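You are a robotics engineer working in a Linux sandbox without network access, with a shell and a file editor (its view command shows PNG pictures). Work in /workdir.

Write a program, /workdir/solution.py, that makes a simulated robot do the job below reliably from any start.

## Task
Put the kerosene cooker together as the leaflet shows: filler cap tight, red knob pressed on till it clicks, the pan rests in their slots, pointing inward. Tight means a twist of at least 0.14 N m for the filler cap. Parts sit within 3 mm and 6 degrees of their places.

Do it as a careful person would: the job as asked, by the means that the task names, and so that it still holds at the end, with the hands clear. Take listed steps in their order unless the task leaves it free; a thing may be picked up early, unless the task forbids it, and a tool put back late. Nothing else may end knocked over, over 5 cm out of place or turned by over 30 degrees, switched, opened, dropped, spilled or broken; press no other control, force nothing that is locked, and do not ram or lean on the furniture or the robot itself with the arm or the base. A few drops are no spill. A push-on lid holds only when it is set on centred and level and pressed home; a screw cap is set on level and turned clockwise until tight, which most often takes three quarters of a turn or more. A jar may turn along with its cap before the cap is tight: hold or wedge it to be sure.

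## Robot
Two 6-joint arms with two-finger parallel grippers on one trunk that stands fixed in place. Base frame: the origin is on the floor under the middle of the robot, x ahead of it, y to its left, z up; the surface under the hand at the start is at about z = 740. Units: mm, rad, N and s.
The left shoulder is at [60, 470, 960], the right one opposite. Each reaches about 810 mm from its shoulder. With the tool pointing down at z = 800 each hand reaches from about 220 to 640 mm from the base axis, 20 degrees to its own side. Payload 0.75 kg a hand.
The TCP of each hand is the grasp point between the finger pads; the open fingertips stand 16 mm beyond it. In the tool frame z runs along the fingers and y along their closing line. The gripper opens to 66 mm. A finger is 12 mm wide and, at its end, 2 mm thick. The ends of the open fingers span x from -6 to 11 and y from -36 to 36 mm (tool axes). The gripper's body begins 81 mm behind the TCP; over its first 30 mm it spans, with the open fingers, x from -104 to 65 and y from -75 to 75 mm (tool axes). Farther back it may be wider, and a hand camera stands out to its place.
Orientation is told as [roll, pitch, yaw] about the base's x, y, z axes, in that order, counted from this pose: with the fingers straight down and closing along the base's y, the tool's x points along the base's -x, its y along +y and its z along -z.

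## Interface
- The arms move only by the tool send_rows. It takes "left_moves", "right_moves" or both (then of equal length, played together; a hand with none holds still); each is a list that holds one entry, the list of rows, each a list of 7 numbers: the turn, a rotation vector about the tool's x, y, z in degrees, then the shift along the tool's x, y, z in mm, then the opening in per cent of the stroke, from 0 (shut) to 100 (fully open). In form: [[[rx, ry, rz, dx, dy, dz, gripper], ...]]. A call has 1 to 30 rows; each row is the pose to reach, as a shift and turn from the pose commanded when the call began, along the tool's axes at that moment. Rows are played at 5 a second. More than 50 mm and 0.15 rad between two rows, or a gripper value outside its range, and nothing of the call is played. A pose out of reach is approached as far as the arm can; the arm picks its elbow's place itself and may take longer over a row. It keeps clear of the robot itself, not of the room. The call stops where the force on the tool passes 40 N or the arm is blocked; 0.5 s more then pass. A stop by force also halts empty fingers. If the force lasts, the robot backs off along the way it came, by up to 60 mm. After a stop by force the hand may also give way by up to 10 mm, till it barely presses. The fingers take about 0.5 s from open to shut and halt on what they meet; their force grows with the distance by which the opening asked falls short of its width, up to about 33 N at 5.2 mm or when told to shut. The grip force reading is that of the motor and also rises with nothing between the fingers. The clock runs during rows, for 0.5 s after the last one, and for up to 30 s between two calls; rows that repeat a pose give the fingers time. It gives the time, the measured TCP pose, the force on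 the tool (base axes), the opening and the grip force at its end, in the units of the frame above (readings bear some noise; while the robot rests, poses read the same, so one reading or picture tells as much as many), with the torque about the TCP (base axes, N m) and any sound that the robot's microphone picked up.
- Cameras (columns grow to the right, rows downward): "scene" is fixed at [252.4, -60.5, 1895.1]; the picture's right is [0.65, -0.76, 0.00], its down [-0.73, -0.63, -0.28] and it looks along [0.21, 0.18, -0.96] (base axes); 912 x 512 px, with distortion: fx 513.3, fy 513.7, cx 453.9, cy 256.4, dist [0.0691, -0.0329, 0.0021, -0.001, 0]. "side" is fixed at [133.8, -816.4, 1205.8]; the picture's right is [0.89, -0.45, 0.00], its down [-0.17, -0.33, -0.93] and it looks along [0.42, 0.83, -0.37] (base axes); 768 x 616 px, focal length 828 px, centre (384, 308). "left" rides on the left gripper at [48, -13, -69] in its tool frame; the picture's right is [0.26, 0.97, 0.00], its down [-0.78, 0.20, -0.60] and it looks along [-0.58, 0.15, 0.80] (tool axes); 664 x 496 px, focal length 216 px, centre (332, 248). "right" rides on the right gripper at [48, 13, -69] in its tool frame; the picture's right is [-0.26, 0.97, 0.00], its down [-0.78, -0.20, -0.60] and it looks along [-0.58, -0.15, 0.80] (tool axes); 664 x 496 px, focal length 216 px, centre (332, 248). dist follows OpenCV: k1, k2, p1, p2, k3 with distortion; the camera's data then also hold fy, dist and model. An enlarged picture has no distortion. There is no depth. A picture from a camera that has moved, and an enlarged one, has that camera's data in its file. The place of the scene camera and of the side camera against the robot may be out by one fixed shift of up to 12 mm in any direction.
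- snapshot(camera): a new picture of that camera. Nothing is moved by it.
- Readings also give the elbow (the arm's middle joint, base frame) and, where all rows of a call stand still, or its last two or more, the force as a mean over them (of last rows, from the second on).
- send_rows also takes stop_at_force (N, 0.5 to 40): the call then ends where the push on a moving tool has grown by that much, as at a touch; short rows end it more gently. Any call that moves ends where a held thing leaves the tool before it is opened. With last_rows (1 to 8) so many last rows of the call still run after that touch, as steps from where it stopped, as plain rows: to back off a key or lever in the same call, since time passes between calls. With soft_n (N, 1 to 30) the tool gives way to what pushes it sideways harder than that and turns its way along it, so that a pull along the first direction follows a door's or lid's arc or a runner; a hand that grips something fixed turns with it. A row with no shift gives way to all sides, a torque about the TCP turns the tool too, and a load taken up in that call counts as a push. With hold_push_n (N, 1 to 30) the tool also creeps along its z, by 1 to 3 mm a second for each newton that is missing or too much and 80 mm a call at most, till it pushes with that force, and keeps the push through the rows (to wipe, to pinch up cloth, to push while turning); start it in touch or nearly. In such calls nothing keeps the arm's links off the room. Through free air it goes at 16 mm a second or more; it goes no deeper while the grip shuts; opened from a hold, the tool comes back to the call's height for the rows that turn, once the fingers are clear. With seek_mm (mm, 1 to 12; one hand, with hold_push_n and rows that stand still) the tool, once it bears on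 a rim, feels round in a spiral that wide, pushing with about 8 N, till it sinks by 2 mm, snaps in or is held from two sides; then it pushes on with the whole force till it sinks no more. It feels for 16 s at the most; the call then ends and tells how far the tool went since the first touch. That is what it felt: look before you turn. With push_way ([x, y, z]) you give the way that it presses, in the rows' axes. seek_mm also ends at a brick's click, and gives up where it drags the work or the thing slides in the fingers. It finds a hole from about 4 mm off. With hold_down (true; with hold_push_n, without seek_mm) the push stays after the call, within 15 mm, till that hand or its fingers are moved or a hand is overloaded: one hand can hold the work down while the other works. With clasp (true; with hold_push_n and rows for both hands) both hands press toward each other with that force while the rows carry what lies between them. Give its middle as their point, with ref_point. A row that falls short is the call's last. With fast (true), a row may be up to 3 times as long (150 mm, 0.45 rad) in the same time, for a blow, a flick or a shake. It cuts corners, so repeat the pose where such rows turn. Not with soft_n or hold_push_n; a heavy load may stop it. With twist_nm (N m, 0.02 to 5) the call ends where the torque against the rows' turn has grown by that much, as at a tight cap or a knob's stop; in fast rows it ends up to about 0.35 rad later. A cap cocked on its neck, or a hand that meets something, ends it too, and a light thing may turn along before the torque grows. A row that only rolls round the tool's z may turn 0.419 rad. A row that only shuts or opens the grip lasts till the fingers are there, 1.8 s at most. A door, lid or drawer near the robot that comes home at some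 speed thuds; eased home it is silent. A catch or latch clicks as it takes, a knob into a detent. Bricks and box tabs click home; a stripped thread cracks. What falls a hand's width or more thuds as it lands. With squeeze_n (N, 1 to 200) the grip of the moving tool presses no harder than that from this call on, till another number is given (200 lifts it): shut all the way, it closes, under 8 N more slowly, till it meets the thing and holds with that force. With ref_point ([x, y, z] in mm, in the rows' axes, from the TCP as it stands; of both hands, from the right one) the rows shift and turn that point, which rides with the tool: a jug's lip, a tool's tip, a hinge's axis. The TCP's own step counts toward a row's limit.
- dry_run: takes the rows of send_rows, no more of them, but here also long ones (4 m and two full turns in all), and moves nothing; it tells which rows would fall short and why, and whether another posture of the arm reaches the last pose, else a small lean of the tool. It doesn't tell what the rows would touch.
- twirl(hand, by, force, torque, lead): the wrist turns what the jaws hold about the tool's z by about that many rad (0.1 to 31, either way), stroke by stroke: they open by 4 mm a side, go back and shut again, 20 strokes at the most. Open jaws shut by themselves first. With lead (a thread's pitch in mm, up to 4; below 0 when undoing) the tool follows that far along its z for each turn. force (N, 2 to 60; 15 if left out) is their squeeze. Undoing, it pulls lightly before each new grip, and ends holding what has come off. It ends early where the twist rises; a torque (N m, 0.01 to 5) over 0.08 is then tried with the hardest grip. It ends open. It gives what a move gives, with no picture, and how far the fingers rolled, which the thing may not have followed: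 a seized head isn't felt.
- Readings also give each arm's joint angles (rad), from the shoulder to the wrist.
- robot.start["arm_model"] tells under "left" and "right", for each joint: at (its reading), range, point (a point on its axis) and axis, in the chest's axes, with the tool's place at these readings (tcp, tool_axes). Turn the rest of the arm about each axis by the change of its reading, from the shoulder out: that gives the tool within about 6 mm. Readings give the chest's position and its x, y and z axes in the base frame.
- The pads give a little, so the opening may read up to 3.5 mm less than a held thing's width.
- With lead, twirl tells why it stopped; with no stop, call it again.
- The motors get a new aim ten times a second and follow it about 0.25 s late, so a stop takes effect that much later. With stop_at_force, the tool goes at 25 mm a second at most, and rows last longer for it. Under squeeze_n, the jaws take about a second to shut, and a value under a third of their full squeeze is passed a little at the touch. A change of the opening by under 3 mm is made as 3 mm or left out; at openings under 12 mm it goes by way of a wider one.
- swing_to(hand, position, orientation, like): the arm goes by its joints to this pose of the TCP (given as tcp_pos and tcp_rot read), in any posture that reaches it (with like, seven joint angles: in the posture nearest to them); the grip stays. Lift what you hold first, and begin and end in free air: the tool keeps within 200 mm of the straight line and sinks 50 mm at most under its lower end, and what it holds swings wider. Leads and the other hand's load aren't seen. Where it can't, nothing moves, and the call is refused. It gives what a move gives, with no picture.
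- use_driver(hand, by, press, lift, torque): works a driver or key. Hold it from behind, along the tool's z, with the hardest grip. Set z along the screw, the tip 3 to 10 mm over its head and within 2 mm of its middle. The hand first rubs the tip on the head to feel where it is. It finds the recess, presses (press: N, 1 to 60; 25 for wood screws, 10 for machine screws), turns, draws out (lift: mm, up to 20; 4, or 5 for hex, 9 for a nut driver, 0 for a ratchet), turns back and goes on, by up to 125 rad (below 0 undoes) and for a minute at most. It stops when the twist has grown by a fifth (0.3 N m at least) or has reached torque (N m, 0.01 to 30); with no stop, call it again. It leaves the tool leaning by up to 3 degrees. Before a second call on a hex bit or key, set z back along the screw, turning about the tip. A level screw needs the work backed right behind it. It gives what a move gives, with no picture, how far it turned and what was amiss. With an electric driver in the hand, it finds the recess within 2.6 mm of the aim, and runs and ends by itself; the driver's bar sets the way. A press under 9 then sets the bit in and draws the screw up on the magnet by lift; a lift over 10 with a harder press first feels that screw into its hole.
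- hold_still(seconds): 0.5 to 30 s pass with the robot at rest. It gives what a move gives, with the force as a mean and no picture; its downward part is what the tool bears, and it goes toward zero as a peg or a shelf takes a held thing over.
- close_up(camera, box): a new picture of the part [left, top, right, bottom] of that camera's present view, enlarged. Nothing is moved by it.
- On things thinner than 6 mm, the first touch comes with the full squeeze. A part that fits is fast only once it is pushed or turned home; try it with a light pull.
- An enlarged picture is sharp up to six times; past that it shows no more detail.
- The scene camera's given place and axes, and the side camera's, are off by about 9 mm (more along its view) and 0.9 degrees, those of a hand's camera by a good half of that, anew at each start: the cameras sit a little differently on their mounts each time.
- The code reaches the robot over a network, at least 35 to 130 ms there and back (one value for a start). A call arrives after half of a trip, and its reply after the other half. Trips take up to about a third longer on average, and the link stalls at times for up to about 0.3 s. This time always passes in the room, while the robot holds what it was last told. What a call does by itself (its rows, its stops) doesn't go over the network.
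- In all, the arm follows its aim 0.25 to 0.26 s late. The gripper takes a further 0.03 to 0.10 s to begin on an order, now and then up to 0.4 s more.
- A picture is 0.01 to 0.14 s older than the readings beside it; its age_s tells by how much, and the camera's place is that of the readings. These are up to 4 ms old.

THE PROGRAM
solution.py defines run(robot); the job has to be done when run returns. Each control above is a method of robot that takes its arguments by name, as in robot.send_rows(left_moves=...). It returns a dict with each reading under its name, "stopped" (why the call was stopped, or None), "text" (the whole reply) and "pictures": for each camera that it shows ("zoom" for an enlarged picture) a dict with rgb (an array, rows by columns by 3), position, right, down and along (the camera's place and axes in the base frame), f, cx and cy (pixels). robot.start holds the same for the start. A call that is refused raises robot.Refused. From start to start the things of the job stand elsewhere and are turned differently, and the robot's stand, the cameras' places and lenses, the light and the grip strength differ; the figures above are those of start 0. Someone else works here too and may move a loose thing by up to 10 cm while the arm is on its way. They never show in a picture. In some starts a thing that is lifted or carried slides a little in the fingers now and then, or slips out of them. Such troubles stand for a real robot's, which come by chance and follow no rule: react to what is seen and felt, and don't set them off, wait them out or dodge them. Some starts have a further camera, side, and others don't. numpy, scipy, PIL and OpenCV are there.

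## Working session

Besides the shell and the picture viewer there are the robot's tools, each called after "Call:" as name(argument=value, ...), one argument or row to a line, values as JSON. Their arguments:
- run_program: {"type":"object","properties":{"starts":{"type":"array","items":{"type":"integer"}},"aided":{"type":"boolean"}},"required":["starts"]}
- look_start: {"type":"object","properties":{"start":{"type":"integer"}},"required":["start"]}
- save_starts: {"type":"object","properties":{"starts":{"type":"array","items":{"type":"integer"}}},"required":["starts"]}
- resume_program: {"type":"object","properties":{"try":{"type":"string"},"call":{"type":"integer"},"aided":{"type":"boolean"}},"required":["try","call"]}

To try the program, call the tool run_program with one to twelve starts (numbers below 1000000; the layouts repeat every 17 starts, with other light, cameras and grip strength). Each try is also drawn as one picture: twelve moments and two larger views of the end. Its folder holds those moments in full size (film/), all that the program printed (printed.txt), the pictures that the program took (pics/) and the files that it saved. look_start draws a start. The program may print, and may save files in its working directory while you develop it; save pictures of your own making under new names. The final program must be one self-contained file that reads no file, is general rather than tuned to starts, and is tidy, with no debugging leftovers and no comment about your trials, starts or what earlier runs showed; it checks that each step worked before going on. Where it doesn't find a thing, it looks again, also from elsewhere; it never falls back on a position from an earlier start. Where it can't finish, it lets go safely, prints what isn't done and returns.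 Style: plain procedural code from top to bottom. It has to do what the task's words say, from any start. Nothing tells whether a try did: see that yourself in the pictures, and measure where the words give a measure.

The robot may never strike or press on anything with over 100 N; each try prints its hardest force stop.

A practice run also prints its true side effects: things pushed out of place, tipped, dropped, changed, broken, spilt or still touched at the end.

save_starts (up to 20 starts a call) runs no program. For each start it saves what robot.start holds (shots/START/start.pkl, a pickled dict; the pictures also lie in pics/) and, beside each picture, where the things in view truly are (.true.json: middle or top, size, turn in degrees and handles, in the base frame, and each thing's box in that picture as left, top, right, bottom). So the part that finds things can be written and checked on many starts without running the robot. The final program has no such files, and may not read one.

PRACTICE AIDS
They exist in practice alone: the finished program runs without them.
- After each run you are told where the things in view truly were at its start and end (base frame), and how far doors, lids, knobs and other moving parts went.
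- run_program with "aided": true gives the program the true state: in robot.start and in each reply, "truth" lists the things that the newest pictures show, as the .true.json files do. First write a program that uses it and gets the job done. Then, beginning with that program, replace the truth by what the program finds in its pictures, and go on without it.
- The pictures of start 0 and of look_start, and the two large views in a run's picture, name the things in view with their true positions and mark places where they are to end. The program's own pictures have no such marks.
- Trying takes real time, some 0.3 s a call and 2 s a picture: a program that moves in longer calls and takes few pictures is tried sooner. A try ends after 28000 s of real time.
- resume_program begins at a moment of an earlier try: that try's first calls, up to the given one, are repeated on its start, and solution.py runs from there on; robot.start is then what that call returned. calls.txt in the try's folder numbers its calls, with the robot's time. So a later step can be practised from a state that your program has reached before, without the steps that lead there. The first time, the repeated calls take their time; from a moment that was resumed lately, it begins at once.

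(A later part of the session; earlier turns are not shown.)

```bash
cd /workdir; cat src/f_look.py src/g_plan.py
```

```text
# ---------------------------------------------------------------- looking with a hand camera

PADS = (2.3, 0, 11)


def finger_bodies(arm):
    return [(FINGERS[side], arm["mount"] @ shift(0, side * arm["width"] / 2)) for side in (-1, 1)]


def held_bodies(arm):
    return [(SHAPES[arm["holds"]["kind"]], arm["mount"] @ arm["holds"]["grip"])] if arm["holds"] else []


def view_of(arm):
    return arm["mount"] @ inv(tool_pose(arm))


def find_fingers(job, arm, picture):
    """Learn from the empty fingers how the camera sits on the hand."""
    others = bodies_of(standing(job), view_of(arm))
    result = fit(picture, finger_bodies(arm), others, arm["mount"] @ shift(z=-70), arm["mount doubt"])
    say("fingers", result["share"], result["step"] * (57, 57, 57, 1, 1, 1))  # DEBUG
    if result["share"].min() > 0.6:
        arm["mount"] = result["change"] @ arm["mount"]
        arm["mount doubt"] = inv(inv(arm["mount doubt"]) + 0.2 * result["gained"]) + spread(0.03, 0.15)


def find_grip(job, arm, picture):
    """Learn how the part sits in the fingers."""
    others = finger_bodies(arm) + bodies_of(standing(job), view_of(arm))
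    for prior in (spread((1.5, 3, 2), (1.5, 0.7, 1.5)), spread((4, 15, 6), (6, 1, 6))):
        result = fit(picture, held_bodies(arm), others, arm["mount"] @ shift(*PADS), prior)
        say("grip %.2f" % result["score"], result["step"] * (57, 57, 57, 1, 1, 1))  # DEBUG
        if result["score"] > 0.3:
            arm["holds"]["grip"] = inv(arm["mount"]) @ result["change"] @ arm["mount"] @ arm["holds"]["grip"]
            return
    raise Trouble(f"the {arm['holds']['name']} is not seen in the fingers")


def locate(job, arm, picture, things, looseness):
    """Fit things to the picture, and share the mismatch between the arm's errors and the first thing's place."""
    basis, view = error_basis(arm, arm["joints"]), view_of(arm)
    carry = carry_of(inv(tool_pose(arm)) @ shift(*things[0]["pose"][:3, 3]))
    doubt = arm["doubt"] + np.diag(np.r_[np.zeros(21), 0.3 * LOCAL_ERRORS ** 2])
    prior = basis @ doubt @ basis.T + carry @ looseness @ carry.T
    others = finger_bodies(arm) + held_bodies(arm) + bodies_of(standing(job, but=things), view)
    result = fit(picture, bodies_of(things, view), others, arm["mount"], prior)
    say(things[0]["name"], len(things), "%.2f %d" % (result["score"], result["length"].sum()), result["step"] * (57, 57, 57, 1, 1, 1))  # DEBUG
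    if result["score"] < 0.3 or result["length"].sum() < 40:
        return False
    pull, link = np.linalg.solve(prior, result["step"]), doubt @ basis.T
    arm["errors"] = arm["errors"] - link @ pull
    arm["doubt"] = doubt - link @ np.linalg.solve(np.eye(6) + result["gained"] @ prior, result["gained"]) @ link.T
    step, pose = looseness @ carry.T @ pull, things[0]["pose"]
    put(job, things[0], shift(*pose[:3, 3]) @ pose_of(step) @ frame(pose[:3, :3]))
    return True


def look(job, arm, target=None):
    """Take a picture and learn from it where the hand is, how it holds its part and where the target stands."""
    picture = picture_of(job["robot"].snapshot(camera=arm["hand"])["pictures"][arm["hand"]])
    say("\nlook", job["robot"].n)  # DEBUG
    kept = kept_errors(arm, arm["joints"])
    arm["errors"], arm["looked from"] = arm["errors"] * kept, arm["joints"]
    arm["doubt"] = arm["doubt"] * np.outer(kept, kept) + np.diag((1 - kept ** 2) * np.r_[FIXED_ERRORS, LOCAL_ERRORS] ** 2)
    if arm["holds"]:
        find_grip(job, arm, picture)
    else:
        find_fingers(job, arm, picture)
    group = with_mounted(job, target) if target else []
    if standing(job, but=group):
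        locate(job, arm, picture, standing(job, but=group), spread(0, 0))
    remember(job, arm, picture)  # DEBUG
    if target:
        turn = 1.0 * (target["kind"] in NOT_ROUND)
        if not any(locate(job, arm, picture, group, spread((0, 0, turn * mm), (mm, mm, 0))) for mm in (2, 10)):
            raise Trouble(f"the {target['name']} is not where it was")
    remember(job, arm, picture)  # DEBUG
    return picture


def check_nose(job, arm, picture, rest):
    """Make sure which way a pan rest points, as from afar its two ends look alike."""
    view, poses = view_of(arm), (rest["pose"], rest["pose"] @ spin(np.pi))
    others = finger_bodies(arm) + bodies_of(standing(job, but=[rest]), view)
    scores = [fit(picture, [(SHAPES["rest"], view @ pose)], others, view @ pose, spread((0, 0, 3), (3, 2, 0)))["score"] for pose in poses]
    say("nose", np.round(scores, 2).tolist())  # DEBUG
    if scores[1] > scores[0] + 0.03:
        rest["pose"] = poses[1]
        raise Trouble(f"the {rest['name']} points the other way")


def measure(job, arm, picture, thing):
    """Where a part that stands on the tank truly is, or None if it is not seen there."""
    view = view_of(arm)
    body = view @ thing["pose"]
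    others = finger_bodies(arm) + held_bodies(arm) + bodies_of(standing(job, but=[thing]), view)
    result = fit(picture, [(SHAPES[thing["kind"]], body)], others, body, spread((2, 2, 3 * (thing["kind"] in NOT_ROUND)), (1.5, 1.5, 3)))
    say("measure %.2f" % result["score"], result["step"] * (57, 57, 57, 1, 1, 1))  # DEBUG
    return inv(view) @ result["change"] @ body if result["score"] > 0.3 else None


# ---------------------------------------------------------------- room to move

def box_points(outline, half_width, pitch=15):
    """Points on the faces of a prism, from its outline in the tool's x and z."""
    ring = np.vstack([np.linspace(a, b, int(norm(np.subtract(a, b)) / pitch) + 1, endpoint=False)
                      for a, b in zip(outline, outline[1:] + outline[:1])])
    return np.array([(x, y, z) for x, z in ring for y in np.linspace(-half_width, half_width, int(2 * half_width / pitch) + 2)])


HAND_POINTS = np.vstack([
    box_points(oblong(-22, 22, -100, -70), 76), box_points(oblong(22, 36, -101, -94), 60),
    box_points(oblong(-26, 24, -215, -100), 24, 20), box_points(oblong(43, 67, -94, -70), 25),
    box_points([(-104, -100), (-26, -112), (-26, -148), (-114, -126)], 31)])
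FINGER_POINTS = np.array([(x, y, z) for z, x0, x1, y1 in ((16, -2.4, 7.5, 1.7), (4, -6, 10, 6.6), (-10, -11, 13, 12.4),
                                                           (-25, -15, 16, 18.5), (-44, -23, 31, 28), (-60, -23, 30, 28))
                          for x in (x0, (x0 + x1) / 2, x1) for y in (y1 / 6, y1)])
COLUMNS = {kind: [(0, 0, FOOTPRINTS[kind], 2 * SHAPES[kind]["middle"][2])] for kind in SHAPES}
COLUMNS["rest"] = [(x, 0, 7, 35) for x in np.linspace(-26, 26, 6)]
COLUMNS["tank"] = [(0, 0, 117, 48), (0, 0, 52, 90), (*NECK, 13, 82), (*PIN, 4, 74), (*PIN, 14, 61), (118, 0, 10, 61)] + [
    (95 * np.cos(a), 95 * np.sin(a), 11, 177) for a in np.radians(POSTS)]


def columns_of(things):
    """Upright columns that cover the things: x, y, radius and the height of the top."""
    columns = [(*moved(thing["pose"], (x, y, 0))[:2], radius, thing["pose"][2, 3] + top)
               for thing in things for x, y, radius, top in COLUMNS[thing["kind"]]]
    return np.reshape(columns, (-1, 4))


def clearance(arm, tools, opening, columns, carried=np.zeros((0, 3))):
    """For a stack of tool poses, how far hand, forearm and carried points stay from columns, table, leaflet and stand."""
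    fingers = np.vstack([(FINGER_POINTS + (0, opening / 2, 0)) * (1, side, 1) for side in (-1, 1)])
    points = np.vstack([fingers, carried, HAND_POINTS]) @ tools[:, :3, :3].transpose(0, 2, 1) + tools[:, None, :3, 3]
    wrists = tools[:, :3, 3] - arm["links"][2] * tools[:, :3, 2]
    back = unit(arm["shoulder"] - wrists)
    forearm = [wrists + along * back + aside * np.cross(back, UP) - (0, 0, 35 - along / 8)
               for along in range(0, 280, 20) for aside in (-30, -10, 10, 30)]
    x, y, z = np.concatenate([points, np.stack(forearm, 1)], 1).T
    room = np.minimum(off_leaflet(x, y, z), np.maximum(x - 185, z - 845))
    room[len(fingers):] = np.minimum(room, z - TABLE)[len(fingers):]
    for middle_x, middle_y, radius, top in columns:
        room = np.minimum(room, np.maximum(np.hypot(x - middle_x, y - middle_y) - radius, z - top))
    return room.min(0)


def lifted(arm, pose, height):
    """The pose raised by so much, and leaning away from the shoulder as little as its reach asks."""
    axis = unit(np.cross(pose[:3, 3] - arm["shoulder"], UP))
    poses = np.tile(shift(z=height) @ pose, (30, 1, 1))
    poses[:, :3, :3] = rotation(np.outer(np.radians(np.arange(0, 60, 2)), axis)) @ pose[:3, :3]
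    return poses[np.argmax(true_joints(arm, poses)[:, 2] > LOWEST[2])]


def travel(job, arm, goal):
    """Go up, across above everything, and down to the goal."""
    start, columns = tool_pose(arm), columns_of(standing(job))
    carried = moved(arm["holds"]["grip"], SHAPES[arm["holds"]["kind"]]["corners"][::3]) if arm["holds"] else np.zeros((0, 3))
    for height in np.arange(max(start[2, 3], goal[2, 3]), 1200, 15):
        first, last = [true_joints(arm, lifted(arm, pose, height - pose[2, 3])) for pose in (start, goal)]
        count = int(abs((last - first) * (16, 12, 12, 8, 8, 8)).max()) + 2
        across = [shift(*arm["errors"][18:21]) @ chain(arm, joints)[6] for joints in np.linspace(first, last, count)]
        fine = np.array([pose for a, b in zip(across, across[1:]) for pose in [a] + between(a, b, 15)])
        if clearance(arm, fine, arm["opening"], columns, carried).min() > 28:
            break
    up, down = [[lifted(arm, pose, rise) for rise in np.arange(height - pose[2, 3], 0, -25)[1:]] + [lifted(arm, pose, 0)]
                for pose in (start, goal)]
    drive(job, arm, [reading_for(arm, pose) for pose in up[::-1][1:] + across + down])


def park(job, arm):
    """Take the arm out of the other's way and out of the scene camera's view."""
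    side = np.sign(arm["shoulder"][1])
    goal = shift(300, 660 * side, 1070) @ spin(0.67 * side) @ spin(np.pi, (0, 1, 0))
    if norm(tool_pose(arm)[:3, 3] - goal[:3, 3]) > 60:
        travel(job, arm, goal)


def survey(job):
    """Find anew every thing that is in no hand, with the scene camera."""
    for arm in job["arms"].values():
        park(job, arm)
    picture = enlarged_picture(job, "scene", job["scene"])
    known = [(thing, thing["pose"]) for thing in standing(job) if thing["kind"] != "tank" and thing["seat"] is None]
    for thing in job["things"].values():
        thing["pose"] = None
    find_top(job, picture)
    find_tank(job, picture)
    for thing, pose in known:
        if judge(job, picture, model_of(job, thing), pose, spread((0, 0, 1), (2, 2, 0)))[0] > 0.25:
            thing["pose"] = pose
    find_missing(job, picture)
    job["scene"] = picture["view"]


def search_from_above(job, thing):
    """Sweep the table with the hand cameras till the thing is found."""
    for arm in sorted(job["arms"].values(), key=lambda arm: (arm["hand"] == "left") != (thing["kind"] in ("ring", "rest"))):
        side = np.sign(arm["shoulder"][1])
        for x, y, yaw in ((260, 100, 0.6), (290, 330, 0.3), (460, 400, 0.2), (450, 170, 0.5)):
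            if thing["pose"] is None:
                travel(job, arm, shift(x, side * y, 1000) @ spin(-side * yaw) @ spin(np.pi, (0, 1, 0)))
                look(job, arm)
                find_missing(job, dict(enlarged_picture(job, arm["hand"], view_of(arm)), fingers=finger_bodies(arm)))
        park(job, arm)


# ---------------------------------------------------------------- choosing grips and routes
# For each kind: the point between the pads in the part's frame, the width there, and the opening to come and go with.

HOLDS = {"cap": ((0, 0, 11), 34, 50), "knob": ((0, 0, 14), 22, 38), "narrow sleeve": ((0, 0, 62), 40, 58),
         "spreader": ((0, 0, 18.5), 13, 32), "wide sleeve": ((0, 0, 58), 58, 66), "drum": ((0, 46.6, 68), 3, 17),
         "ring": ((0, 70, 7.5), 48, 64), "rest": ((6, 0, 26), 10, 40), "tank": ((95, 0, 135), 17.6, 40)}

# For each kind: its seat on what bears it, and the heights above that seat at which it meets something on its way in.
SEATS = {"cap": shift(*NECK, 72), "knob": shift(*PIN, 62), "narrow sleeve": shift(z=79), "spreader": shift(z=68),
         "wide sleeve": shift(z=79), "drum": shift(z=79), "ring": shift(z=164), "rest": shift(59, 0, 4)}
ENTRIES = {"cap": (10,), "knob": (12,), "narrow sleeve": (11,), "spreader": (7,), "wide sleeve": (92, 7), "drum": (92, 7),
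           "ring": (13,), "rest": (14,)}
MARGINS = np.array([0.1, 0.05, 0.05, 0.1, 0.1, 0.15])


def grips_for(kind):
    """Poses of the tool in the part's frame: turned either way round, and tilted about the closing line."""
    limit = {"ring": 30, "tank": 40}.get(kind, 48)
    tilts = np.radians([tilt for tilt in range(-48, 49, 8) if abs(tilt) <= limit])
    places = np.radians({"ring": range(0, 120, 10), "tank": POSTS}.get(kind, [0]))
    flips = (0, np.pi) if kind in NOT_ROUND + ("drum",) else (0,)
    pads = (1.2, 0, 11) if kind == "cap" else PADS
    return np.array([spin(place) @ shift(*HOLDS[kind][0]) @ spin(flip) @ spin(np.pi + tilt, (0, 1, 0)) @ inv(shift(*pads))
                     for place in places for flip in flips for tilt in tilts])


def same_poses(kind, pose):
    """The poses at which the part looks as it does at this one."""
    return np.array([pose @ spin(np.radians(angle)) for angle in range(0, 360, {"ring": 120, "rest": 360}.get(kind, 15))])


def starts_for(thing):
    """The poses in which a part may be taken, with their costs; a rest turns between the fingers when they close on it askew."""
    if thing["kind"] != "rest" or thing["seat"] is not None:
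        return same_poses(thing["kind"], thing["pose"]), 0.0
    middle, skews = shift(*HOLDS["rest"][0]), np.radians([0, -15, 15, -30, 30, -42, 42])
    return np.array([thing["pose"] @ middle @ spin(skew) @ inv(middle) for skew in skews]), 4 * abs(skews)[:, None]


def seats_for(job, thing):
    """The poses, in the tank's frame, at which the part may be put on."""
    things, kind = job["things"], thing["kind"]
    if kind == "cap":
        return np.array([SEATS[kind], SEATS[kind] @ spin(np.pi)])
    if kind == "rest":
        slots = [things["ring"]["seat"] @ spin(angle) @ SEATS[kind] for angle in np.radians(SLOTS)]
        taken = [other["seat"] for other in things.values() if other["kind"] == kind and other["done"]]
        return np.array([slot for slot in slots if all(norm(slot - seat) > 30 for seat in taken)])
    return same_poses(kind, (things["narrow sleeve"]["seat"] if kind == "spreader" else np.eye(4)) @ SEATS[kind])


def rise_of(kind):
    """How far the hand has to rise from its grip till the fingertips are above the part."""
    return 2 * SHAPES[kind]["middle"][2] - HOLDS[kind][0][2] + 7


def grip_costs(job, arm, thing, poses, grips, entry=0):
    """For each pose of a part and each grip, how awkward it is to work there; infinite where it cannot be done."""
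    kind, tools = thing["kind"], (poses[:, None] @ grips).reshape(-1, 4, 4)
    joints = np.stack([true_joints(arm, shift(z=height) @ tools) for height in (0, max(rise_of(kind), entry) + 12)])
    spare = np.minimum(joints - LOWEST, HIGHEST - joints).min(0)
    tilt = np.arccos(np.clip(-tools[:, 2, 2], -1, 1))
    costs = 2 * tilt + 0.1 * abs(joints[0, :, 5]) + 4 * np.maximum(0.4 - spare[:, 2], 0)
    margin = 1.0 if thing["grip"] is None else -0.3
    costs[(spare < margin * MARGINS).any(1) | (tilt > (0.1 if entry and kind == "cap" else 1))] = np.inf
    fine, columns = np.flatnonzero(np.isfinite(costs)), columns_of(standing(job, but=with_mounted(job, thing)))
    for some in np.array_split(fine, len(fine) // 200 + 1) if len(fine) else ():
        room = clearance(arm, tools[some], HOLDS[kind][2], columns)
        costs[some] += np.where(room > 2 * margin, 10 / (abs(room) + 2), np.inf)
    return costs.reshape(len(poses), len(grips))


def plan_move(job, thing, goals, entry=0, extra=0.0):
    """The cheapest way to take a part to one of the goals, which may have extra costs."""
    plans = []
    for arm in job["arms"].values():
        if thing["grip"] is None:
            grips, (starts, skewed) = grips_for(thing["kind"]), starts_for(thing)
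            taking = grip_costs(job, arm, thing, starts, grips) + skewed
        else:
            grips, starts = inv(thing["grip"])[None], [None]
            taking = np.array([[0 if arm["holds"] is thing else np.inf]])
        usable = np.flatnonzero(np.isfinite(taking.min(0)))
        if len(usable) and len(goals):
            costs = taking.min(0)[usable] + grip_costs(job, arm, thing, goals, grips[usable], entry) + np.reshape(extra, (-1, 1))
            goal, grip = np.unravel_index(costs.argmin(), costs.shape)
            plans.append({"cost": costs.min(), "arm": arm, "start": starts[taking[:, usable[grip]].argmin()],
                          "grip": grips[usable[grip]], "goal": goals[goal]})
    return min(plans, key=lambda plan: plan["cost"], default={"cost": np.inf})


def free_spots(job, thing, avoid=()):
    """Poses on the table, twelve at each place, where the part is clear of all things and of the columns to avoid."""
    grid = table_grid()[32:-32:12, ::10].reshape(-1, 3)
    room = np.minimum(inside_top(job, grid), off_leaflet(*grid.T))
    for x, y, radius, _ in [*columns_of(standing(job, but=[thing])), *avoid]:
        room = np.minimum(room, norm(grid[:, :2] - (x, y), axis=1) - radius)
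    near = np.min([norm(grid[:, :2] - arm["shoulder"][:2], axis=1) for arm in job["arms"].values()], 0) < 620
    places = grid[near & (room > FOOTPRINTS[thing["kind"]] + 28), :2]
    return np.reshape([on_table(*place, yaw) for place in places for yaw in np.radians(range(0, 360, 30))], (-1, 4, 4))


def plan_hand_over(job, thing, goals):
    """The cheapest way to set a part down where one of the hands can take it anew for the goals."""
    kind, spots = thing["kind"], free_spots(job, thing)
    grips, onward = grips_for(kind), np.full(len(spots), np.inf)
    for arm in job["arms"].values():
        leaving = grip_costs(job, arm, thing, goals, grips, ENTRIES[kind][0]).min(0)
        usable = np.isfinite(leaving)
        if usable.any() and len(spots):
            onward = np.minimum(onward, (grip_costs(job, arm, thing, spots, grips[usable]) + leaving[usable]).min(1))
    if kind not in NOT_ROUND:
        onward = np.repeat(onward.reshape(-1, 12).min(1), 12)
    return plan_move(job, thing, spots[np.isfinite(onward)], extra=onward[np.isfinite(onward)])


def plan_aside(job, thing, near, avoid=()):
    """The cheapest way to set a part down on a free spot, at an easy reach from this shoulder."""
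    spots = free_spots(job, thing, avoid)
    extra = abs(norm(spots[:, :2, 3] - near[:2], axis=1) - 430) / 80
    return plan_move(job, thing, spots[extra < 3], extra=extra[extra < 3])


# ---------------------------------------------------------------- choosing where the tank is to stand
# Here places and directions on the table are complex numbers.

TRAIL = 190.0
EASY_REACH = {"cap": 520, "knob": 560, "ring": 530, "rest": 505}


def flat(point):
    return point[0] + 1j * point[1]


def stance_of(pose):
    return flat(pose[:, 3]), flat(pose[:, 0])


def towed(middle, facing, post, way):
    """Where the tank ends when the post at this angle is drawn along a straight way; it trails behind like a cart."""
    out = facing * np.exp(1j * post)
    off = np.angle(out * np.conj(way))
    turn = np.exp(1j * (2 * np.arctan(np.tan(off / 2) * np.exp(-abs(way) / TRAIL)) - off))
    return middle + way + HOLDS["tank"][0][0] * out * (1 - turn), facing * turn


def towed_pose(pose, post, way):
    middle, facing = towed(*stance_of(pose), post, way)
    return on_table(middle.real, middle.imag, np.angle(facing))


def strain(job, parts, middle, facing, caution):
    """How hard it is to put these parts on a tank that stands so; a drag counts about 1."""
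    total = 0
    for thing in parts:
        kind, costs = thing["kind"], []
        seat = middle + facing * {"cap": flat(NECK), "knob": flat(PIN)}.get(kind, 0)
        for arm in job["arms"].values():
            shoulder = flat(arm["shoulder"])
            away = thing["pose"] is not None and abs(flat(thing["pose"][:, 3]) - shoulder) > (570 if kind == "cap" else 660)
            beyond = np.maximum(abs(seat - shoulder) - EASY_REACH.get(kind, 560) + 25 * caution, 0)
            handing = (20 if kind == "ring" else 2.5) * (1 + 2 * caution)
            costs.append((beyond / 35) ** 3 * (1 if kind in ("cap", "knob") else 0.4) + away * handing)
        total = total + np.min(costs, 0)
    return total


def drags_from(job, middle, facing, loose):
    """All drags from this stance: post, way, stance reached, cost, and which of the loose things are in the way."""
    post, off, length = [grid.ravel() for grid in np.meshgrid(np.radians(POSTS), np.radians(range(-120, 121, 20)), range(40, 290, 30))]
    way = length * facing * np.exp(1j * (post + off))
    middles, facings = towed(middle, facing, post, way * np.linspace(0, 1, 7)[:, None])
    wrists = middles[::3] + facings[::3] * np.exp(1j * post) * np.reshape((95, 140, 185), (3, 1, 1))
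    spans = np.array([abs(wrists - flat(arm["shoulder"])) for arm in job["arms"].values()])
    places = np.stack([middles[-1].real, middles[-1].imag], -1)
    fine = ((spans > 270) & (spans < 550)).all(2).any((0, 1)) & (inside_top(job, places) > 122) & (places[:, 0] < 590)
    middles, facings, length = middles[:, fine, None], facings[:, fine, None], length[fine]
    spots, sizes = np.array([flat(thing["pose"][:, 3]) for thing in loose]), [FOOTPRINTS[thing["kind"]] for thing in loose]
    gaps = np.minimum(abs(middles - spots) - 117, abs(middles + facings * PIN[0] - spots) - 12) - sizes
    in_way = gaps[1:].min(0) < np.minimum(14 + length[:, None] / 15, gaps[0] - 1)
    return post[fine], way[fine], middles[-1, :, 0], facings[-1, :, 0], 0.7 + length / 300 + (off[fine] / 2) ** 2, in_way


def grip_for_drag(job, post, way):
    """The arm and the grip on this post that serve best all along the way, and the poses that the tank passes."""
    tank = job["things"]["tank"]
    passed = np.array([towed_pose(tank["pose"], post, way * part) for part in np.linspace(0, 1, 9)])
    grips = np.split(grips_for("tank"), 3)[np.argmin(abs(np.radians(POSTS) - post))]
    costs = np.array([grip_costs(job, arm, tank, passed[::4], grips).sum(0) for arm in job["arms"].values()])
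    hand, grip = np.unravel_index(costs.argmin(), costs.shape)
    return {"cost": costs.min(), "arm": job["arms"][HANDS[hand]], "grip": grips[grip], "post": post, "way": way, "passed": passed}


def plan_drag(job, parts, caution):
    """The first of the drags that bring the tank within reach for these parts at the least cost; None where it is best left."""
    tank = job["things"]["tank"]
    loose = standing(job, but=with_mounted(job, tank))
    tolls = np.array([3.0 if thing["kind"] == "ring" else 1.2 for thing in loose])
    queue, cheapest = [(0, 0, *stance_of(tank["pose"]), np.zeros(len(loose), bool), None)], {}
    best, best_drag, count = strain(job, parts, *stance_of(tank["pose"]), caution) - 0.6, None, 0
    while queue and queue[0][0] < best:
        cost, _, middle, facing, cleared, first = heappop(queue)
        total = cost + strain(job, parts, middle, facing, caution)
        if first and total < best and np.isfinite(grip_for_drag(job, *first[:2])["cost"]):
            best, best_drag = total, first
        posts, ways, middles, facings, costs, in_way = drags_from(job, middle, facing, loose)
        costs = cost + costs + (in_way & ~cleared) @ tolls
        for i in np.flatnonzero(costs < best):
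            cell = (middles[i].real // 30, middles[i].imag // 30, np.angle(facings[i]) // 0.3)
            if costs[i] < cheapest.get(cell, np.inf) - 0.1:
                cheapest[cell], count = costs[i], count + 1
                heappush(queue, (costs[i], count, middles[i], facings[i], cleared | in_way[i], first or (posts[i], ways[i], in_way[i])))
    say("\ndrag total %.1f" % best, count)  # DEBUG
    if best_drag is None:
        return None
    return dict(grip_for_drag(job, *best_drag[:2]), blockers=[thing for thing, hit in zip(loose, best_drag[2]) if hit])
```

```bash
cd /workdir; cat src/h_work.py src/i_mount.py; cat dev/logger.py dev/b.sh dev/s.sh
```

```text
# ---------------------------------------------------------------- taking and setting down

def goal_of(arm, target, offset, height):
    """The tool's pose at which it, or the part that it holds, is at an offset from the target, and raised by the height."""
    pose = shift(z=height) @ (target["pose"] @ offset if target else offset)
    return pose @ inv(arm["holds"]["grip"]) if arm["holds"] else pose


def working_point(arm):
    return arm["holds"]["grip"][:3, 3] if arm["holds"] else PADS


def align(job, arm, target, offset, height, mm):
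    """Move, look and correct till the hand is that near to its goal."""
    for attempt in range(6):
        settle(job, arm, goal_of(arm, target, offset, height), 0.8 * mm, working_point(arm))
        look(job, arm, target)
        miss, angle = miss_of(arm, goal_of(arm, target, offset, height), working_point(arm))
        say("miss", miss, "%.1f" % np.degrees(angle))  # DEBUG
        if norm(miss * (1, 1, 0.5)) < mm * (1 + attempt / 4) and angle < 0.015 * (1 + mm):
            return
    raise Trouble(f"the {arm['hand']} hand does not come to its place")


def take(job, arm, thing, grip):
    """Close the fingers on a thing, with the tool at this pose in the thing's frame."""
    _, width, opening = HOLDS[thing["kind"]]
    rise = rise_of(thing["kind"])
    for other in job["arms"].values():
        if other is not arm:
            park(job, other)
    arm["opening"] = opening
    travel(job, arm, goal_of(arm, thing, grip, rise + 40))
    picture = look(job, arm, thing)
    if thing["kind"] == "rest":
        check_nose(job, arm, picture, thing)
    align(job, arm, thing, grip, rise + 10, min((opening - width) / 4, 3))
    align(job, arm, thing, grip, 0, 1.6)
    set_opening(job, arm, 0)
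    say("width", arm["width"])  # DEBUG
    if not holds_firmly(arm, thing):
        raise Trouble(f"the fingers missed the {thing['name']}")


def holds_firmly(arm, thing):
    width = HOLDS[thing["kind"]][1]
    return max(width - 5, 0.3) < arm["width"] < width + 4


def pick_up(job, thing, plan):
    arm, turn = plan["arm"], inv(thing["pose"]) @ plan["start"]
    take(job, arm, thing, turn @ plan["grip"])
    off = step_of(inv(tool_pose(arm)) @ thing["pose"] @ turn @ plan["grip"])
    thing["grip"], thing["seat"], arm["holds"] = pose_of(off * (0, 1, 0, 1, 0, 1)) @ inv(plan["grip"]), None, thing
    glide(job, arm, shift(z=rise_of(thing["kind"]) + 10) @ tool_pose(arm), 8)
    look(job, arm)


def release(job, arm, kind):
    """Open the fingers where they are, and rise above what they held."""
    drive(job, arm, [arm["joints"]])
    set_opening(job, arm, HOLDS[kind][2])
    glide(job, arm, lifted(arm, tool_pose(arm), rise_of(kind) + 12), 8)


def let_go(job, arm):
    thing = arm["holds"]
    thing["pose"], thing["grip"], arm["holds"] = tool_pose(arm) @ thing["grip"], None, None
    release(job, arm, thing["kind"])


def set_down(job, arm, spot):
    """Stand the held part on the table."""
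    thing = arm["holds"]
    travel(job, arm, goal_of(arm, None, spot, 40))
    look(job, arm)
    align(job, arm, None, spot, 12, 4)
    creep(job, arm, goal_of(arm, None, spot, -2), working_point(arm), 4)
    let_go(job, arm)
    thing["pose"] = on_table(*thing["pose"][:2, 3], heading(thing["pose"]))
    look(job, arm, thing)


def move_part(job, thing, plan):
    """Take a part to another spot on the table."""
    if not np.isfinite(plan["cost"]):
        raise Trouble(f"there is no way to move the {thing['name']}")
    say("\n==== move", thing["name"], plan["arm"]["hand"], plan["goal"][:2, 3])  # DEBUG
    if thing["grip"] is None:
        pick_up(job, thing, plan)
    set_down(job, plan["arm"], plan["goal"])


def nearest_shoulder(job, place):
    return min((arm["shoulder"] for arm in job["arms"].values()), key=lambda shoulder: norm(shoulder - place))


def drag_tank(job, drag):
    """Clear the way, then draw the tank along by a post, turning the hand as the tank turns."""
    tank, arm, grip = job["things"]["tank"], drag["arm"], drag["grip"]
    way = np.vstack([columns_of([dict(tank, pose=pose)]) for pose in drag["passed"]])
    for thing in drag["blockers"]:
        move_part(job, thing, plan_aside(job, thing, nearest_shoulder(job, thing["pose"][:3, 3]), way))
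    say("\n==== drag", arm["hand"], np.round(drag["way"]), drag["passed"][-1][:2, 3])  # DEBUG
    take(job, arm, tank, grip)
    goal, sag = flat(moved(drag["passed"][-1] @ grip, PADS)), arm["sag"]
    for _ in range(int(abs(drag["way"]) / 12) + 5):
        pads = flat(moved(tool_pose(arm), PADS))
        if abs(goal - pads) < 8 or abs(pads - flat(moved(tank["pose"] @ grip, PADS))) > 7:
            break
        step = (goal - pads) * min(20 / abs(goal - pads), 1)
        glide(job, arm, towed_pose(tank["pose"], drag["post"], step) @ grip, 8)
        put(job, tank, towed_pose(tank["pose"], drag["post"], flat(moved(tool_pose(arm), PADS)) - pads))
        look(job, arm, tank)
        say("at", tank["pose"][:2, 3], "%.0f" % np.degrees(heading(tank["pose"])), step_of(inv(tank["pose"] @ grip) @ tool_pose(arm)) * (57, 57, 57, 1, 1, 1), arm["width"], arm["reply"][arm["hand"] + "_wrist_force"])  # DEBUG
    arm["sag"] = sag
    release(job, arm, "tank")
    look(job, arm, tank)


# ---------------------------------------------------------------- mounting

def insert(job, arm, seat):
    """Carry the held part to its seat and let it down; where it is held up on a rim, try again a little aside."""
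    tank, thing = job["things"]["tank"], arm["holds"]
    entries, stop = ENTRIES[thing["kind"]], {"cap": 4.5, "knob": 3}.get(thing["kind"], -1)
    travel(job, arm, goal_of(arm, tank, seat, entries[0] + 40))
    look(job, arm, tank)
    for height in entries[:-1]:
        align(job, arm, tank, seat, height + 10, 2)
    for attempt in range(5):
        aim = shift(*min(attempt, 1.5) * np.array([np.cos(2.2 * attempt), np.sin(2.2 * attempt)])) @ seat
        align(job, arm, tank, aim, entries[-1] + 9, 1.6)
        creep(job, arm, goal_of(arm, tank, aim, stop), working_point(arm), 1.2)
        look(job, arm, tank)
        above = -miss_of(arm, goal_of(arm, tank, aim, stop), working_point(arm))[0][2]
        say("\nabove %.1f" % above, tr(job["robot"], thing["kind"].split()[0]))  # DEBUG
        if above < 3.6:
            return
    raise Trouble(f"the {thing['name']} does not go down")


def screw_down(job, arm):
    """Turn the cap clockwise, in strokes that keep the hand clear of the posts, till the twist rises twice running."""
    middle, stops = arm["aim"], 0
    for stroke in range(24):
        middle = middle @ shift(z=0.4 * (stroke < 15))
        stopped = send(job, arm, between(arm["aim"], middle @ spin(0.6), 5), twist_nm=0.2)
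        stops = stops + 1 if stopped else 0
        say("stroke", stroke, stops, arm["width"], arm["reply"][arm["hand"] + "_wrist_torque"][2])  # DEBUG
        if stops == 2:
            return True
        set_opening(job, arm, 46)
        send(job, arm, between(arm["aim"], middle @ spin(-0.6), 5, 0.14))
        set_opening(job, arm, 0)
    return False


def press_home(job, arm, knob):
    """Press on the knob with the shut fingertips, harder and harder, till it clicks."""
    tip, sag = (2.5, 0, 16), arm["sag"]
    pose = shift(*moved(knob["pose"], (0, 0, 22))) @ frame(tool_pose(arm)[:3, :3]) @ inv(shift(*tip))
    set_opening(job, arm, 0)
    settle(job, arm, shift(z=12) @ pose, 1.5, tip)
    creep(job, arm, shift(z=3) @ pose, tip, 1.5)
    for force in range(8, 31, 2):
        if "snap" not in job["heard"]:
            press(job, arm, tip, force)
            say("press", arm["reply"][arm["hand"] + "_wrist_force"], miss_of(arm, pose, tip)[0])  # DEBUG
    arm["sag"] = sag
    glide(job, arm, lifted(arm, tool_pose(arm), 20), 8)
    set_opening(job, arm, 66)
    return "snap" in job["heard"]


def sits_right(job, arm, thing, seat):
    """Look at a part that was put on, and note how it truly sits; tells whether that is as it should."""
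    tank = job["things"]["tank"]
    thing["seat"], thing["pose"] = seat, tank["pose"] @ seat
    pose = measure(job, arm, look(job, arm, tank), thing)
    if pose is None:
        thing["seat"] = thing["pose"] = None
        raise Trouble(f"the {thing['name']} is not seen on its seat")
    off = step_of(inv(tank["pose"] @ seat) @ pose)
    say("\nSEATED", thing["name"], off * (57, 57, 57, 1, 1, 1), tr(job["robot"], thing["kind"].split()[0]))  # DEBUG
    right = norm(off[:2]) < 0.08 and abs(off[2]) < 0.1 and norm(off[3:5]) < 3 and off[5] < 2.5
    thing["seat"] = seat @ pose_of(off * ((0, 0, 1, 1, 1, 0) if right else 1))
    thing["pose"] = tank["pose"] @ thing["seat"]
    return right


def mount(job, thing, plan):
    """Pick a part up, put it on, make it fast and check it."""
    tank, arm, kind = job["things"]["tank"], plan["arm"], thing["kind"]
    say("\n==== mount", thing["name"], arm["hand"], "%.1f" % plan["cost"], "tilt %.0f" % np.degrees(np.arccos(min(1, -plan["grip"][2, 2]))))  # DEBUG
    pick_up(job, thing, plan)
    plan = plan_move(job, thing, tank["pose"] @ seats_for(job, thing), ENTRIES[kind][0])
    if not np.isfinite(plan["cost"]):
        raise Trouble(f"the {thing['name']} sits awry in the fingers")
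    seat, job["heard"] = inv(tank["pose"]) @ plan["goal"], ""
    insert(job, arm, seat)
    fast = kind != "cap" or screw_down(job, arm)
    let_go(job, arm)
    thing["seat"] = seat
    put(job, tank, tank["pose"])
    if kind == "knob":
        fast = press_home(job, arm, thing)
    thing["done"] = sits_right(job, arm, thing, seat) and fast


# ---------------------------------------------------------------- the job

def advance(job, thing):
    """Do the next thing that this part needs: bring the tank within reach, hand the part over, or mount it."""
    things = job["things"]
    stage = PARTS[:6] if thing["name"] in PARTS[:6] else PARTS[6:]
    if things["ring"]["seat"] is None:
        drag = plan_drag(job, [things[name] for name in stage if not things[name]["done"]], job["caution"])
        if drag:
            return drag_tank(job, drag)
    goals = things["tank"]["pose"] @ seats_for(job, thing)
    plan = plan_move(job, thing, goals, ENTRIES[thing["kind"]][0])
    if np.isfinite(plan["cost"]):
        job["caution"] = 0
        return mount(job, thing, plan)
    plan = plan_hand_over(job, thing, goals)
    if not np.isfinite(plan["cost"]):
        job["caution"] += 1
        plan = plan_aside(job, thing, nearest_shoulder(job, goals[0, :3, 3]))
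    return move_part(job, thing, plan)


def free_hands(job):
    """Stand on the table what the hands still hold, and open them."""
    for arm in job["arms"].values():
        thing, arm["sag"] = arm["holds"], np.zeros(6)
        if thing and holds_firmly(arm, thing):
            move_part(job, thing, plan_aside(job, thing, arm["shoulder"]))
        elif thing:
            thing["pose"] = thing["grip"] = arm["holds"] = None
        if arm["opening"] == 0:
            set_opening(job, arm, arm["width"] + 16)


def take_stock(job, thing):
    """Free the hands and find everything anew, from above too if the tank or this part is hidden."""
    free_hands(job)
    survey(job)
    for needed in (job["things"]["tank"], thing):
        if needed["pose"] is None:
            search_from_above(job, needed)
        if needed["pose"] is None:
            raise Trouble(f"the {needed['name']} is not to be found")


def run(robot):
    robot = Logged(robot)  # DEBUG
    job = {"robot": robot, "scene": None, "heard": "", "caution": 0, "arms": {hand: new_arm(robot.start, hand) for hand in HANDS},
           "things": {name: new_thing(name) for name in ("tank",) + PARTS}}
    unsure = True
    if RESUME: job, unsure = resumed(robot, *RESUME), False  # DEBUG
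    for _ in range(60):
        thing = next((job["things"][name] for name in PARTS if not job["things"][name]["done"]), None)
        if thing is None:
            break
        try:
            if unsure or thing["pose"] is None:
                take_stock(job, thing)
            checkpoint(job); robot.save()  # DEBUG
            unsure = False
            advance(job, thing)
        except (Trouble, robot.Refused) as trouble:
            print(f"{thing['name']}: {trouble}")
            say("\nTROUBLE", robot.n, trouble)  # DEBUG
            unsure = True
            if debug_stop(job): return  # DEBUG
    for arm in job["arms"].values():
        park(job, arm)
    robot.save()  # DEBUG
    print("not done:", [name for name in PARTS if not job["things"][name]["done"]])
import pickle, time
np.set_printoptions(suppress=True,precision=1,linewidth=250)
SAID=open('said.txt','w'); LOOKS={}
def say(*a): print(*a,end=' | ',file=SAID,flush=True)
def remember(job,arm,picture):
    v=view_of(arm); LOOKS[job['robot'].n]=dict(hand=arm['hand'],view=v,mount=arm['mount'],width=arm['width'],tool=tool_pose(arm),read=arm['read'],held=(arm['holds']['kind'],arm['holds']['grip']) if arm['holds'] else None,things=[(t['kind'],t['pose']) for t in standing(job)])
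class Logged:
    def __init__(s,robot): s.robot=robot; s.start=robot.start; s.Refused=robot.Refused; s.log=[]; s.r=robot.start; s.truth=robot.start.get('truth'); s.tag=None; s.n=0
    def __getattr__(s,name):
        def call(**k):
            r=getattr(s.robot,name)(**k); s.n+=1
            if 't' in r: s.r=r
            if r.get('truth'): s.truth=r['truth']
            for key in r:
                if 'sound' in key or 'heard' in key or 'micro' in key: say('SOUND',s.n,key,r[key])
            if r.get('stopped'): say('STOP',s.n,r['stopped'])
            s.log.append(dict(n=s.n,name=name,tag=s.tag,args=k,reply={a:b for a,b in r.items() if a!='pictures'},pics={c:{a:b for a,b in p.items() if a!='rgb'} for c,p in r['pictures'].items()}))
            return r
        return call
    def save(s): pickle.dump(s.log,open('log.pkl','wb')); pickle.dump(LOOKS,open('looks.pkl','wb'))
def new_job(robot):
    return {'robot':robot,'scene':None,'heard':'','arms':{h:new_arm(robot.start,h) for h in HANDS},'things':{n:new_thing(n) for n in ('tank',)+PARTS}}
import copy,traceback
STATES={}
def checkpoint(job):
    STATES[job['robot'].n+job.get('base',0)]=copy.deepcopy({k:(v if k!='arms' else {h:dict(a,reply=None) for h,a in v.items()}) for k,v in job.items() if k!='robot'}); pickle.dump(STATES,open('states.pkl','wb')); say('\nCHECKPOINT',job['robot'].n+job.get('base',0))
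def resumed(robot,run,n):
    import glob
    job=pickle.load(open(glob.glob('/workdir/runs/'+run+'*/states.pkl')[0],'rb'))[n]; job['robot']=robot; job['base']=n; job.setdefault('heard',''); [take_reading(a,robot.start) for a in job['arms'].values() if a['hand']+'_tcp_pos' in robot.start]; return job
def tr(robot,word): return [(t['centre'],t['yaw'],t['tilt'],t['foot_top_z']) for t in robot.truth or [] if word in t['name']]
def rep(r): say({k:v for k,v in r.items() if k not in('pictures','text','truth') and not k.startswith(('left','chest')) and 'joint' not in k and 'elbow' not in k})

TROUBLES=[0]
def debug_stop(job):
    TROUBLES[0]+=1; job['robot'].save(); return TROUBLES[0]>=MAXTROUBLES
#!/bin/bash
# b.sh MAXTROUBLES [run call] : debug build of the whole program
cd /workdir; R=None; [ -n "$2" ] && R="('$2',$3)"
(cat src/[a-y]_*.py; echo; cat dev/logger.py; echo "MAXTROUBLES=$1; RESUME=$R") > solution.py; python3 -m py_compile solution.py
#!/bin/bash
# s.sh RUN : summary of said.txt
for d in /workdir/runs/$1*; do echo "## $d"; grep -aE "^(====|SEATED|TROUBLE|above|CHECKPOINT)" $d/said.txt | sed -e 's/ | .*//' | tr '\n' ';' | sed -e 's/CHECKPOINT /\n@/g' | cut -c1-${2:-420}; echo; grep -aoE "(STOP|SOUND) [0-9]+ [^|]{0,50}" $d/said.txt | tr '\n' ';'; echo; done
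```

```bash
cd /workdir; awk '/==== move rest 2/{f=1} f' runs/023_start15/said.txt | cut -c1-520 | head -70; cat runs/023_start15/printed.txt
```

```text
==== move rest 2 left [480. 486.] | 
look 339 | fingers [0.7 1. ] [ 0.2 -0.4 -0.4 -2.8  3.4  1. ] | tank 9 0.74 1614 [-0.9  0.1 -3.1 11.4  3.2  1.1] | rest 2 1 0.74 316 [-0.   0.   0.6  0.1  0.6  0.3] | nose [0.75, 0.54] | 
look 342 | fingers [0.9 1. ] [-0.1 -0.2  0.  -0.   0.1  0.5] | tank 9 0.71 1356 [ 0.   0.2  0.1  0.5  0.1 -0.9] | rest 2 1 0.76 364 [-0.  -0.   0.5 -0.3 -0.1  0.5] | miss [-0.   1.9 -0.3] 0.6 | 
look 346 | fingers [0.9 1. ] [-0.  -0.   0.   0.  -0.   0.1] | tank 9 0.70 1170 [ 0.2  0.1 -0.1  0.   0.2 -0. ] | rest 2 1 0.76 412 [-0.   0.   0.4 -0.2  0.1  0.5] | miss [ 1.5  0.8 -0.4] 0.5 | 
look 349 | fingers [0.9 1. ] [-0. -0. -0.  0. -0.  0.] | tank 9 0.72 1204 [-0.   0.   0.   0.2  0.1 -0.6] | rest 2 1 0.77 418 [-0.   0.  -0.1 -0.  -0.2  0.5] | miss [0.  0.4 0.7] 0.3 | width 9.1 | 
look 352 | grip 0.96 [-0.5 -0.2 -0.3 -0.1  0.2 -0.1] | tank 9 0.46 433 [-0.  -0.  -0.  -0.  -0.  -0.4] | 
look 354 | grip 0.96 [ 0.  0.  0.  0. -0. -0.] | tank 9 0.83 1222 [-0.5 -0.4 -0.2 -2.8 -5.4  1.6] | 
look 356 | grip 0.85 [ 0.1  0.   0.   0.  -0.  -0.1] | tank 9 0.81 889 [-0.1  0.1 -0.2  0.1  0.2 -0. ] | miss [-0.6  2.7  0.4] 0.5 | c [ -0.6   2.7 -13.6] 4.0 | c [ -0.1   1.4 -10.4] 3.5 | c [ 1.3 -0.1 -6.7] 2.6 | c [-0.8 -0.4 -4.7] 2.7 | c [ 0.2 -0.3 -2.7] 5.0 | c [ 0.1 -0.3 -2.6] 7.7 | c [-0.1 -0.3 -2.4] 8.8 | c [-0.4 -0.4 -2.4] 11.1 | c [-0.3 -0.5 -2.4] 11.4 | c [-0.4 -0.5 -2.4] 12.8 | c [-0.6 -0.5 -2.4] 14.9 | c [-0.8 -0.5 -2.3] 16.6 | 
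look 372 | fingers [0.9 1. ] [-0.  -0.  -0.1 -0.1 -0.1  0.1] | tank 9 0.86 192 [ 0.  -0.   0.   0.  -0.1  0. ] | rest 2 1 0.82 372 [ 0.   0.1  0.6  0.1 -0.6 -0.5] | 
==== drag left (-28+127j) [372.7  81.7] | 
look 374 | fingers [0.6 1. ] [ 0.  -0.  -0.1  0.1 -0.1 -0.2] | ring 3 0.88 2220 [ 0.2  0.9  0.3  3.6 -1.4  0.2] | tank 7 0.72 2102 [ 0.1  0.1 -0.2 -0.   0.6 -0.9] | 
look 376 | fingers [0.6 1. ] [ 0.   0.  -0.   0.  -0.1 -0.1] | ring 3 0.84 2104 [-0.  -0.1  0.2 -0.3 -0.4  0.3] | tank 7 0.72 2169 [ 0.   0.1 -0.2 -0.5  0.1 -0.4] | miss [-1.7 -0.3 -2.6] 0.5 | 
look 380 | fingers [0.8 1. ] [-0.  -0.  -0.  -0.  -0.1  0.1] | ring 3 0.76 1639 [ 0.   0.1  0.1 -0.  -0.1  0.3] | tank 7 0.68 2102 [ 0.   0.1 -0.1 -0.1  0.2 -0.5] | miss [ 0.6 -0.3  2.7] 0.2 | width 17.8 | 
look 383 | fingers [0.8 0.8] [-0.  -0.   0.   0.1  0.1  0.1] | ring 3 0.75 1671 [-0.1  0.   0.1 -0.  -0.2  0.2] | tank 7 0.66 1283 [ 0.1  0.1  1.5 -0.2  0.3 -0.7] | at [408.6 -26.3] -89 [-0.1 -1.4  0.   0.9 -0.4  2.7] 17.8 [11.8, -21.1, -0.2] | 
look 385 | fingers [0.7 0.8] [-0. -0. -0. -0.  0.  0.] | ring 3 0.75 1795 [-0.  -0.   0.   0.   0.1  0.3] | tank 7 0.61 1249 [ 0.  -0.1  1.2  0.2 -0.4  0. ] | at [400.8 -13.8] -91 [ 0.1 -0.6  0.2  0.6 -0.1  2.3] 17.9 [11.3, -20.9, 0.2] | 
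look 387 | fingers [0.7 0.8] [-0. -0. -0.  0. -0.  0.] | ring 3 0.76 1931 [-0.1  0.1  0.   0.1  0.4  0.1] | tank 7 0.57 1289 [ 0.  -0.   1.3 -0.1 -0.5 -0.2] | at [392.4   0.9] -93 [ 0.1  0.1  0.   0.5 -0.1  2.3] 17.9 [10.8, -20.8, 0.8] | 
look 389 | fingers [0.7 0.8] [-0. -0.  0.  0. -0.  0.] | ring 3 0.77 1975 [ 0.   0.1  0.  -0.3  0.4  0.3] | tank 7 0.49 1260 [ 0.   0.1  1.2 -0.1 -0.2 -0.7] | at [384.5  15.7] -95 [ 0.1 -0.3 -0.1  1.  -0.4  2.4] 17.8 [9.9, -19.1, -0.3] | 
look 391 | fingers [0.7 0.8] [-0. -0.  0.  0. -0.  0.] | ring 3 0.78 2044 [ 0.  -0.   0.  -0.3  0.2  0.2] | tank 7 0.50 1250 [ 0.   0.1  1.1  0.  -0.2 -0.9] | at [377.4  31.5] -97 [ 0.2  0.1 -0.   1.2 -0.4  2.5] 17.8 [10.4, -19.6, -0.5] | 
look 393 | fingers [0.7 0.8] [-0. -0. -0. -0. -0.  0.] | ring 3 0.80 2116 [ 0.1  0.   0.  -0.2  0.4  0.5] | tank 7 0.53 1278 [-0.   0.1  1.1  0.3 -0.5 -0.8] | at [370.7  48.4] -100 [ 0.2  0.  -0.2  1.1 -0.4  2.6] 17.9 [8.2, -17.6, -1.1] | 
look 395 | fingers [0.6 0.8] [-0. -0. -0. -0. -0.  0.] | ring 3 0.80 2191 [-0.   0.  -0.1 -0.3  0.1  0.4] | tank 7 0.56 1275 [-0.   0.2  1.2  0.  -0.1 -0.8] | at [365.  65.] -102 [ 0.2  0.1 -0.3  1.3 -0.5  2.5] 17.9 [8.5, -18.2, -2.6] | 
look 397 | fingers [0.6 0.8] [-0. -0. -0.  0. -0.  0.] | ring 3 0.79 2225 [ 0.1 -0.2 -0.  -0.2  0.4  0.6] | tank 7 0.52 1260 [-0.   0.1  1.2  0.2 -0.5 -0.8] | at [361.6  75. ] -104 [ 0.5  0.5 -0.4  1.3 -0.4  2.5] 17.9 [8.8, -16.2, -3.5] | 
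look 401 | fingers [0.4 0.9] [ 0.   0.  -0.  -0.1  0.   0. ] | ring 3 0.88 2087 [-0.  -0.  -0.1 -0.2  0.3  0.2] | tank 7 0.61 1960 [ 0.   0.  -0.2  0.2 -1.  -0.5] | 
CHECKPOINT 401 | 
drag total -0.6 0 | 
==== mount ring left 1.3 tilt 0 | 
look 403 | fingers [0.8 1. ] [-0.1  0.1  0.  -0.2 -0.1  0.3] | tank 9 0.83 23 [ 0.1  0.  -0.1  0.5 -0.6  0.6] | ring 1 0.85 3110 [ 0.5  0.2  0.1  2.3  4.3 -0.1] | 
look 407 | fingers [0.9 1. ] [-0.   0.1 -0.1 -0.1 -0.1  0. ] | tank 9 0.00 0 [0. 0. 0. 0. 0. 0.] | ring 1 0.83 2793 [ 0.1 -0.1  0.1  0.2  0.1  0.3] | miss [1.6 1.8 0.5] 0.4 | 
look 410 | fingers [1. 1.] [-0.   0.  -0.  -0.1 -0.   0.1] | tank 9 0.00 0 [0. 0. 0. 0. 0. 0.] | ring 1 0.83 2904 [0.1 0.  0.1 0.2 0.2 0.3] | miss [-0.4 -0.6  2.1] 0.1 | width 47.0 | 
look 413 | grip 0.75 [ 0.  -0.2 -0.4  0.8  0.4 -0.2] | tank 9 0.00 0 [0. 0. 0. 0. 0. 0.] | STOP 414 stopped in row 16 (left hand): the held thing left the tool; the commanded pose is now the measured one | 
TROUBLE 414 the left arm stopped: stopped in row 16 (left hand): the held thing left the tool; the commanded pose is now the measured one | 
tank 0.02 | 
tank 0.03 | 
look 426 | fingers [0.7 0.3] [-0.  -0.  -0.  -0.  -0.1 -0.1] | rest 1 2 0.00 0 [0. 0. 0. 0. 0. 0.] | 
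tank 0.00 | 
look 437 | fingers [0.7 0.9] [-0.  -0.  -0.  -0.  -0.1 -0.1] | rest 1 2 0.00 0 [0. 0. 0. 0. 0. 0.] | 
tank 0.00 | rest 3 0.44 [576. 290.] | 
look 449 | fingers [0.8 0.9] [-0.  -0.  -0.   0.  -0.1 -0. ] | rest 1 3 0.00 0 [0. 0. 0. 0. 0. 0.] | 
tank 0.00 | 
look 458 | fingers [0.8 0.9] [-0. -0. -0.  0. -0. -0.] | rest 1 3 0.90 74 [ 0.2  0.1  0.2 -0.1 -0.3  0.3] | 
tank 0.00 | 
look 470 | fingers [0.6 0.3] [ 0. -0.  0.  0.  0.  0.] | rest 1 3 0.51 504 [0.4 0.1 0.6 0.3 0.5 0.2] | 
tank 0.34 | 
look 483 | fingers [0.8 0.4] [ 0.  -0.   0.   0.   0.1  0. ] | tank 10 0.59 2322 [ 0.2 -0.1 -0.   0.2  0.2 -1.9] | 
look 493 | fingers [1.  0.8] [ 0.  -0.   0.   0.1  0.1 -0. ] | tank 10 0.71 2107 [ 0.2 -0.2  0.3 -0.7  0.5 -1.5] | 
look 505 | fingers [1.  0.8] [ 0.  -0.   0.   0.   0.1  0. ] | tank 10 0.45 1010 [ 0.1 -0.   0.1  0.8 -0.6  1.6] | 
look 514 | fingers [0.5 0.8] [ 0. -0.  0.  0.  0.  0.] | tank 10 0.51 3456 [ 0.3  0.1  0.2  1.8  1.7 -0. ] | 
look 526 | fingers [0.8 0.6] [-0. -0. -0.  0.  0. -0.] | tank 10 0.56 715 [-0.3 -0.  -0.  -0.2  2.3 -0.1] | 
look 537 | fingers [0.8 1. ] [-0. -0. -0.  0. -0. -0.] | tank 10 0.49 1310 [-0.2  0.3  0.1  1.2  0.7 -0. ] | 
look 548 | fingers [0.8 1. ] [-0. -0. -0.  0. -0. -0.] | tank 10 0.56 146 [-0.2 -0.   0.1 -0.2  0.4 -0.4] | 
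look 557 | fingers [0.8 1. ] [-0. -0. -0.  0. -0. -0.] | tank 10 0.51 2484 [-0.   0.1  0.2  1.1  0.9  1.6] | 
TROUBLE 566 the ring is not to be found | 
ring: the left arm stopped: stopped in row 16 (left hand): the held thing left the tool; the commanded pose is now the measured one
ring: the ring is not to be found
```

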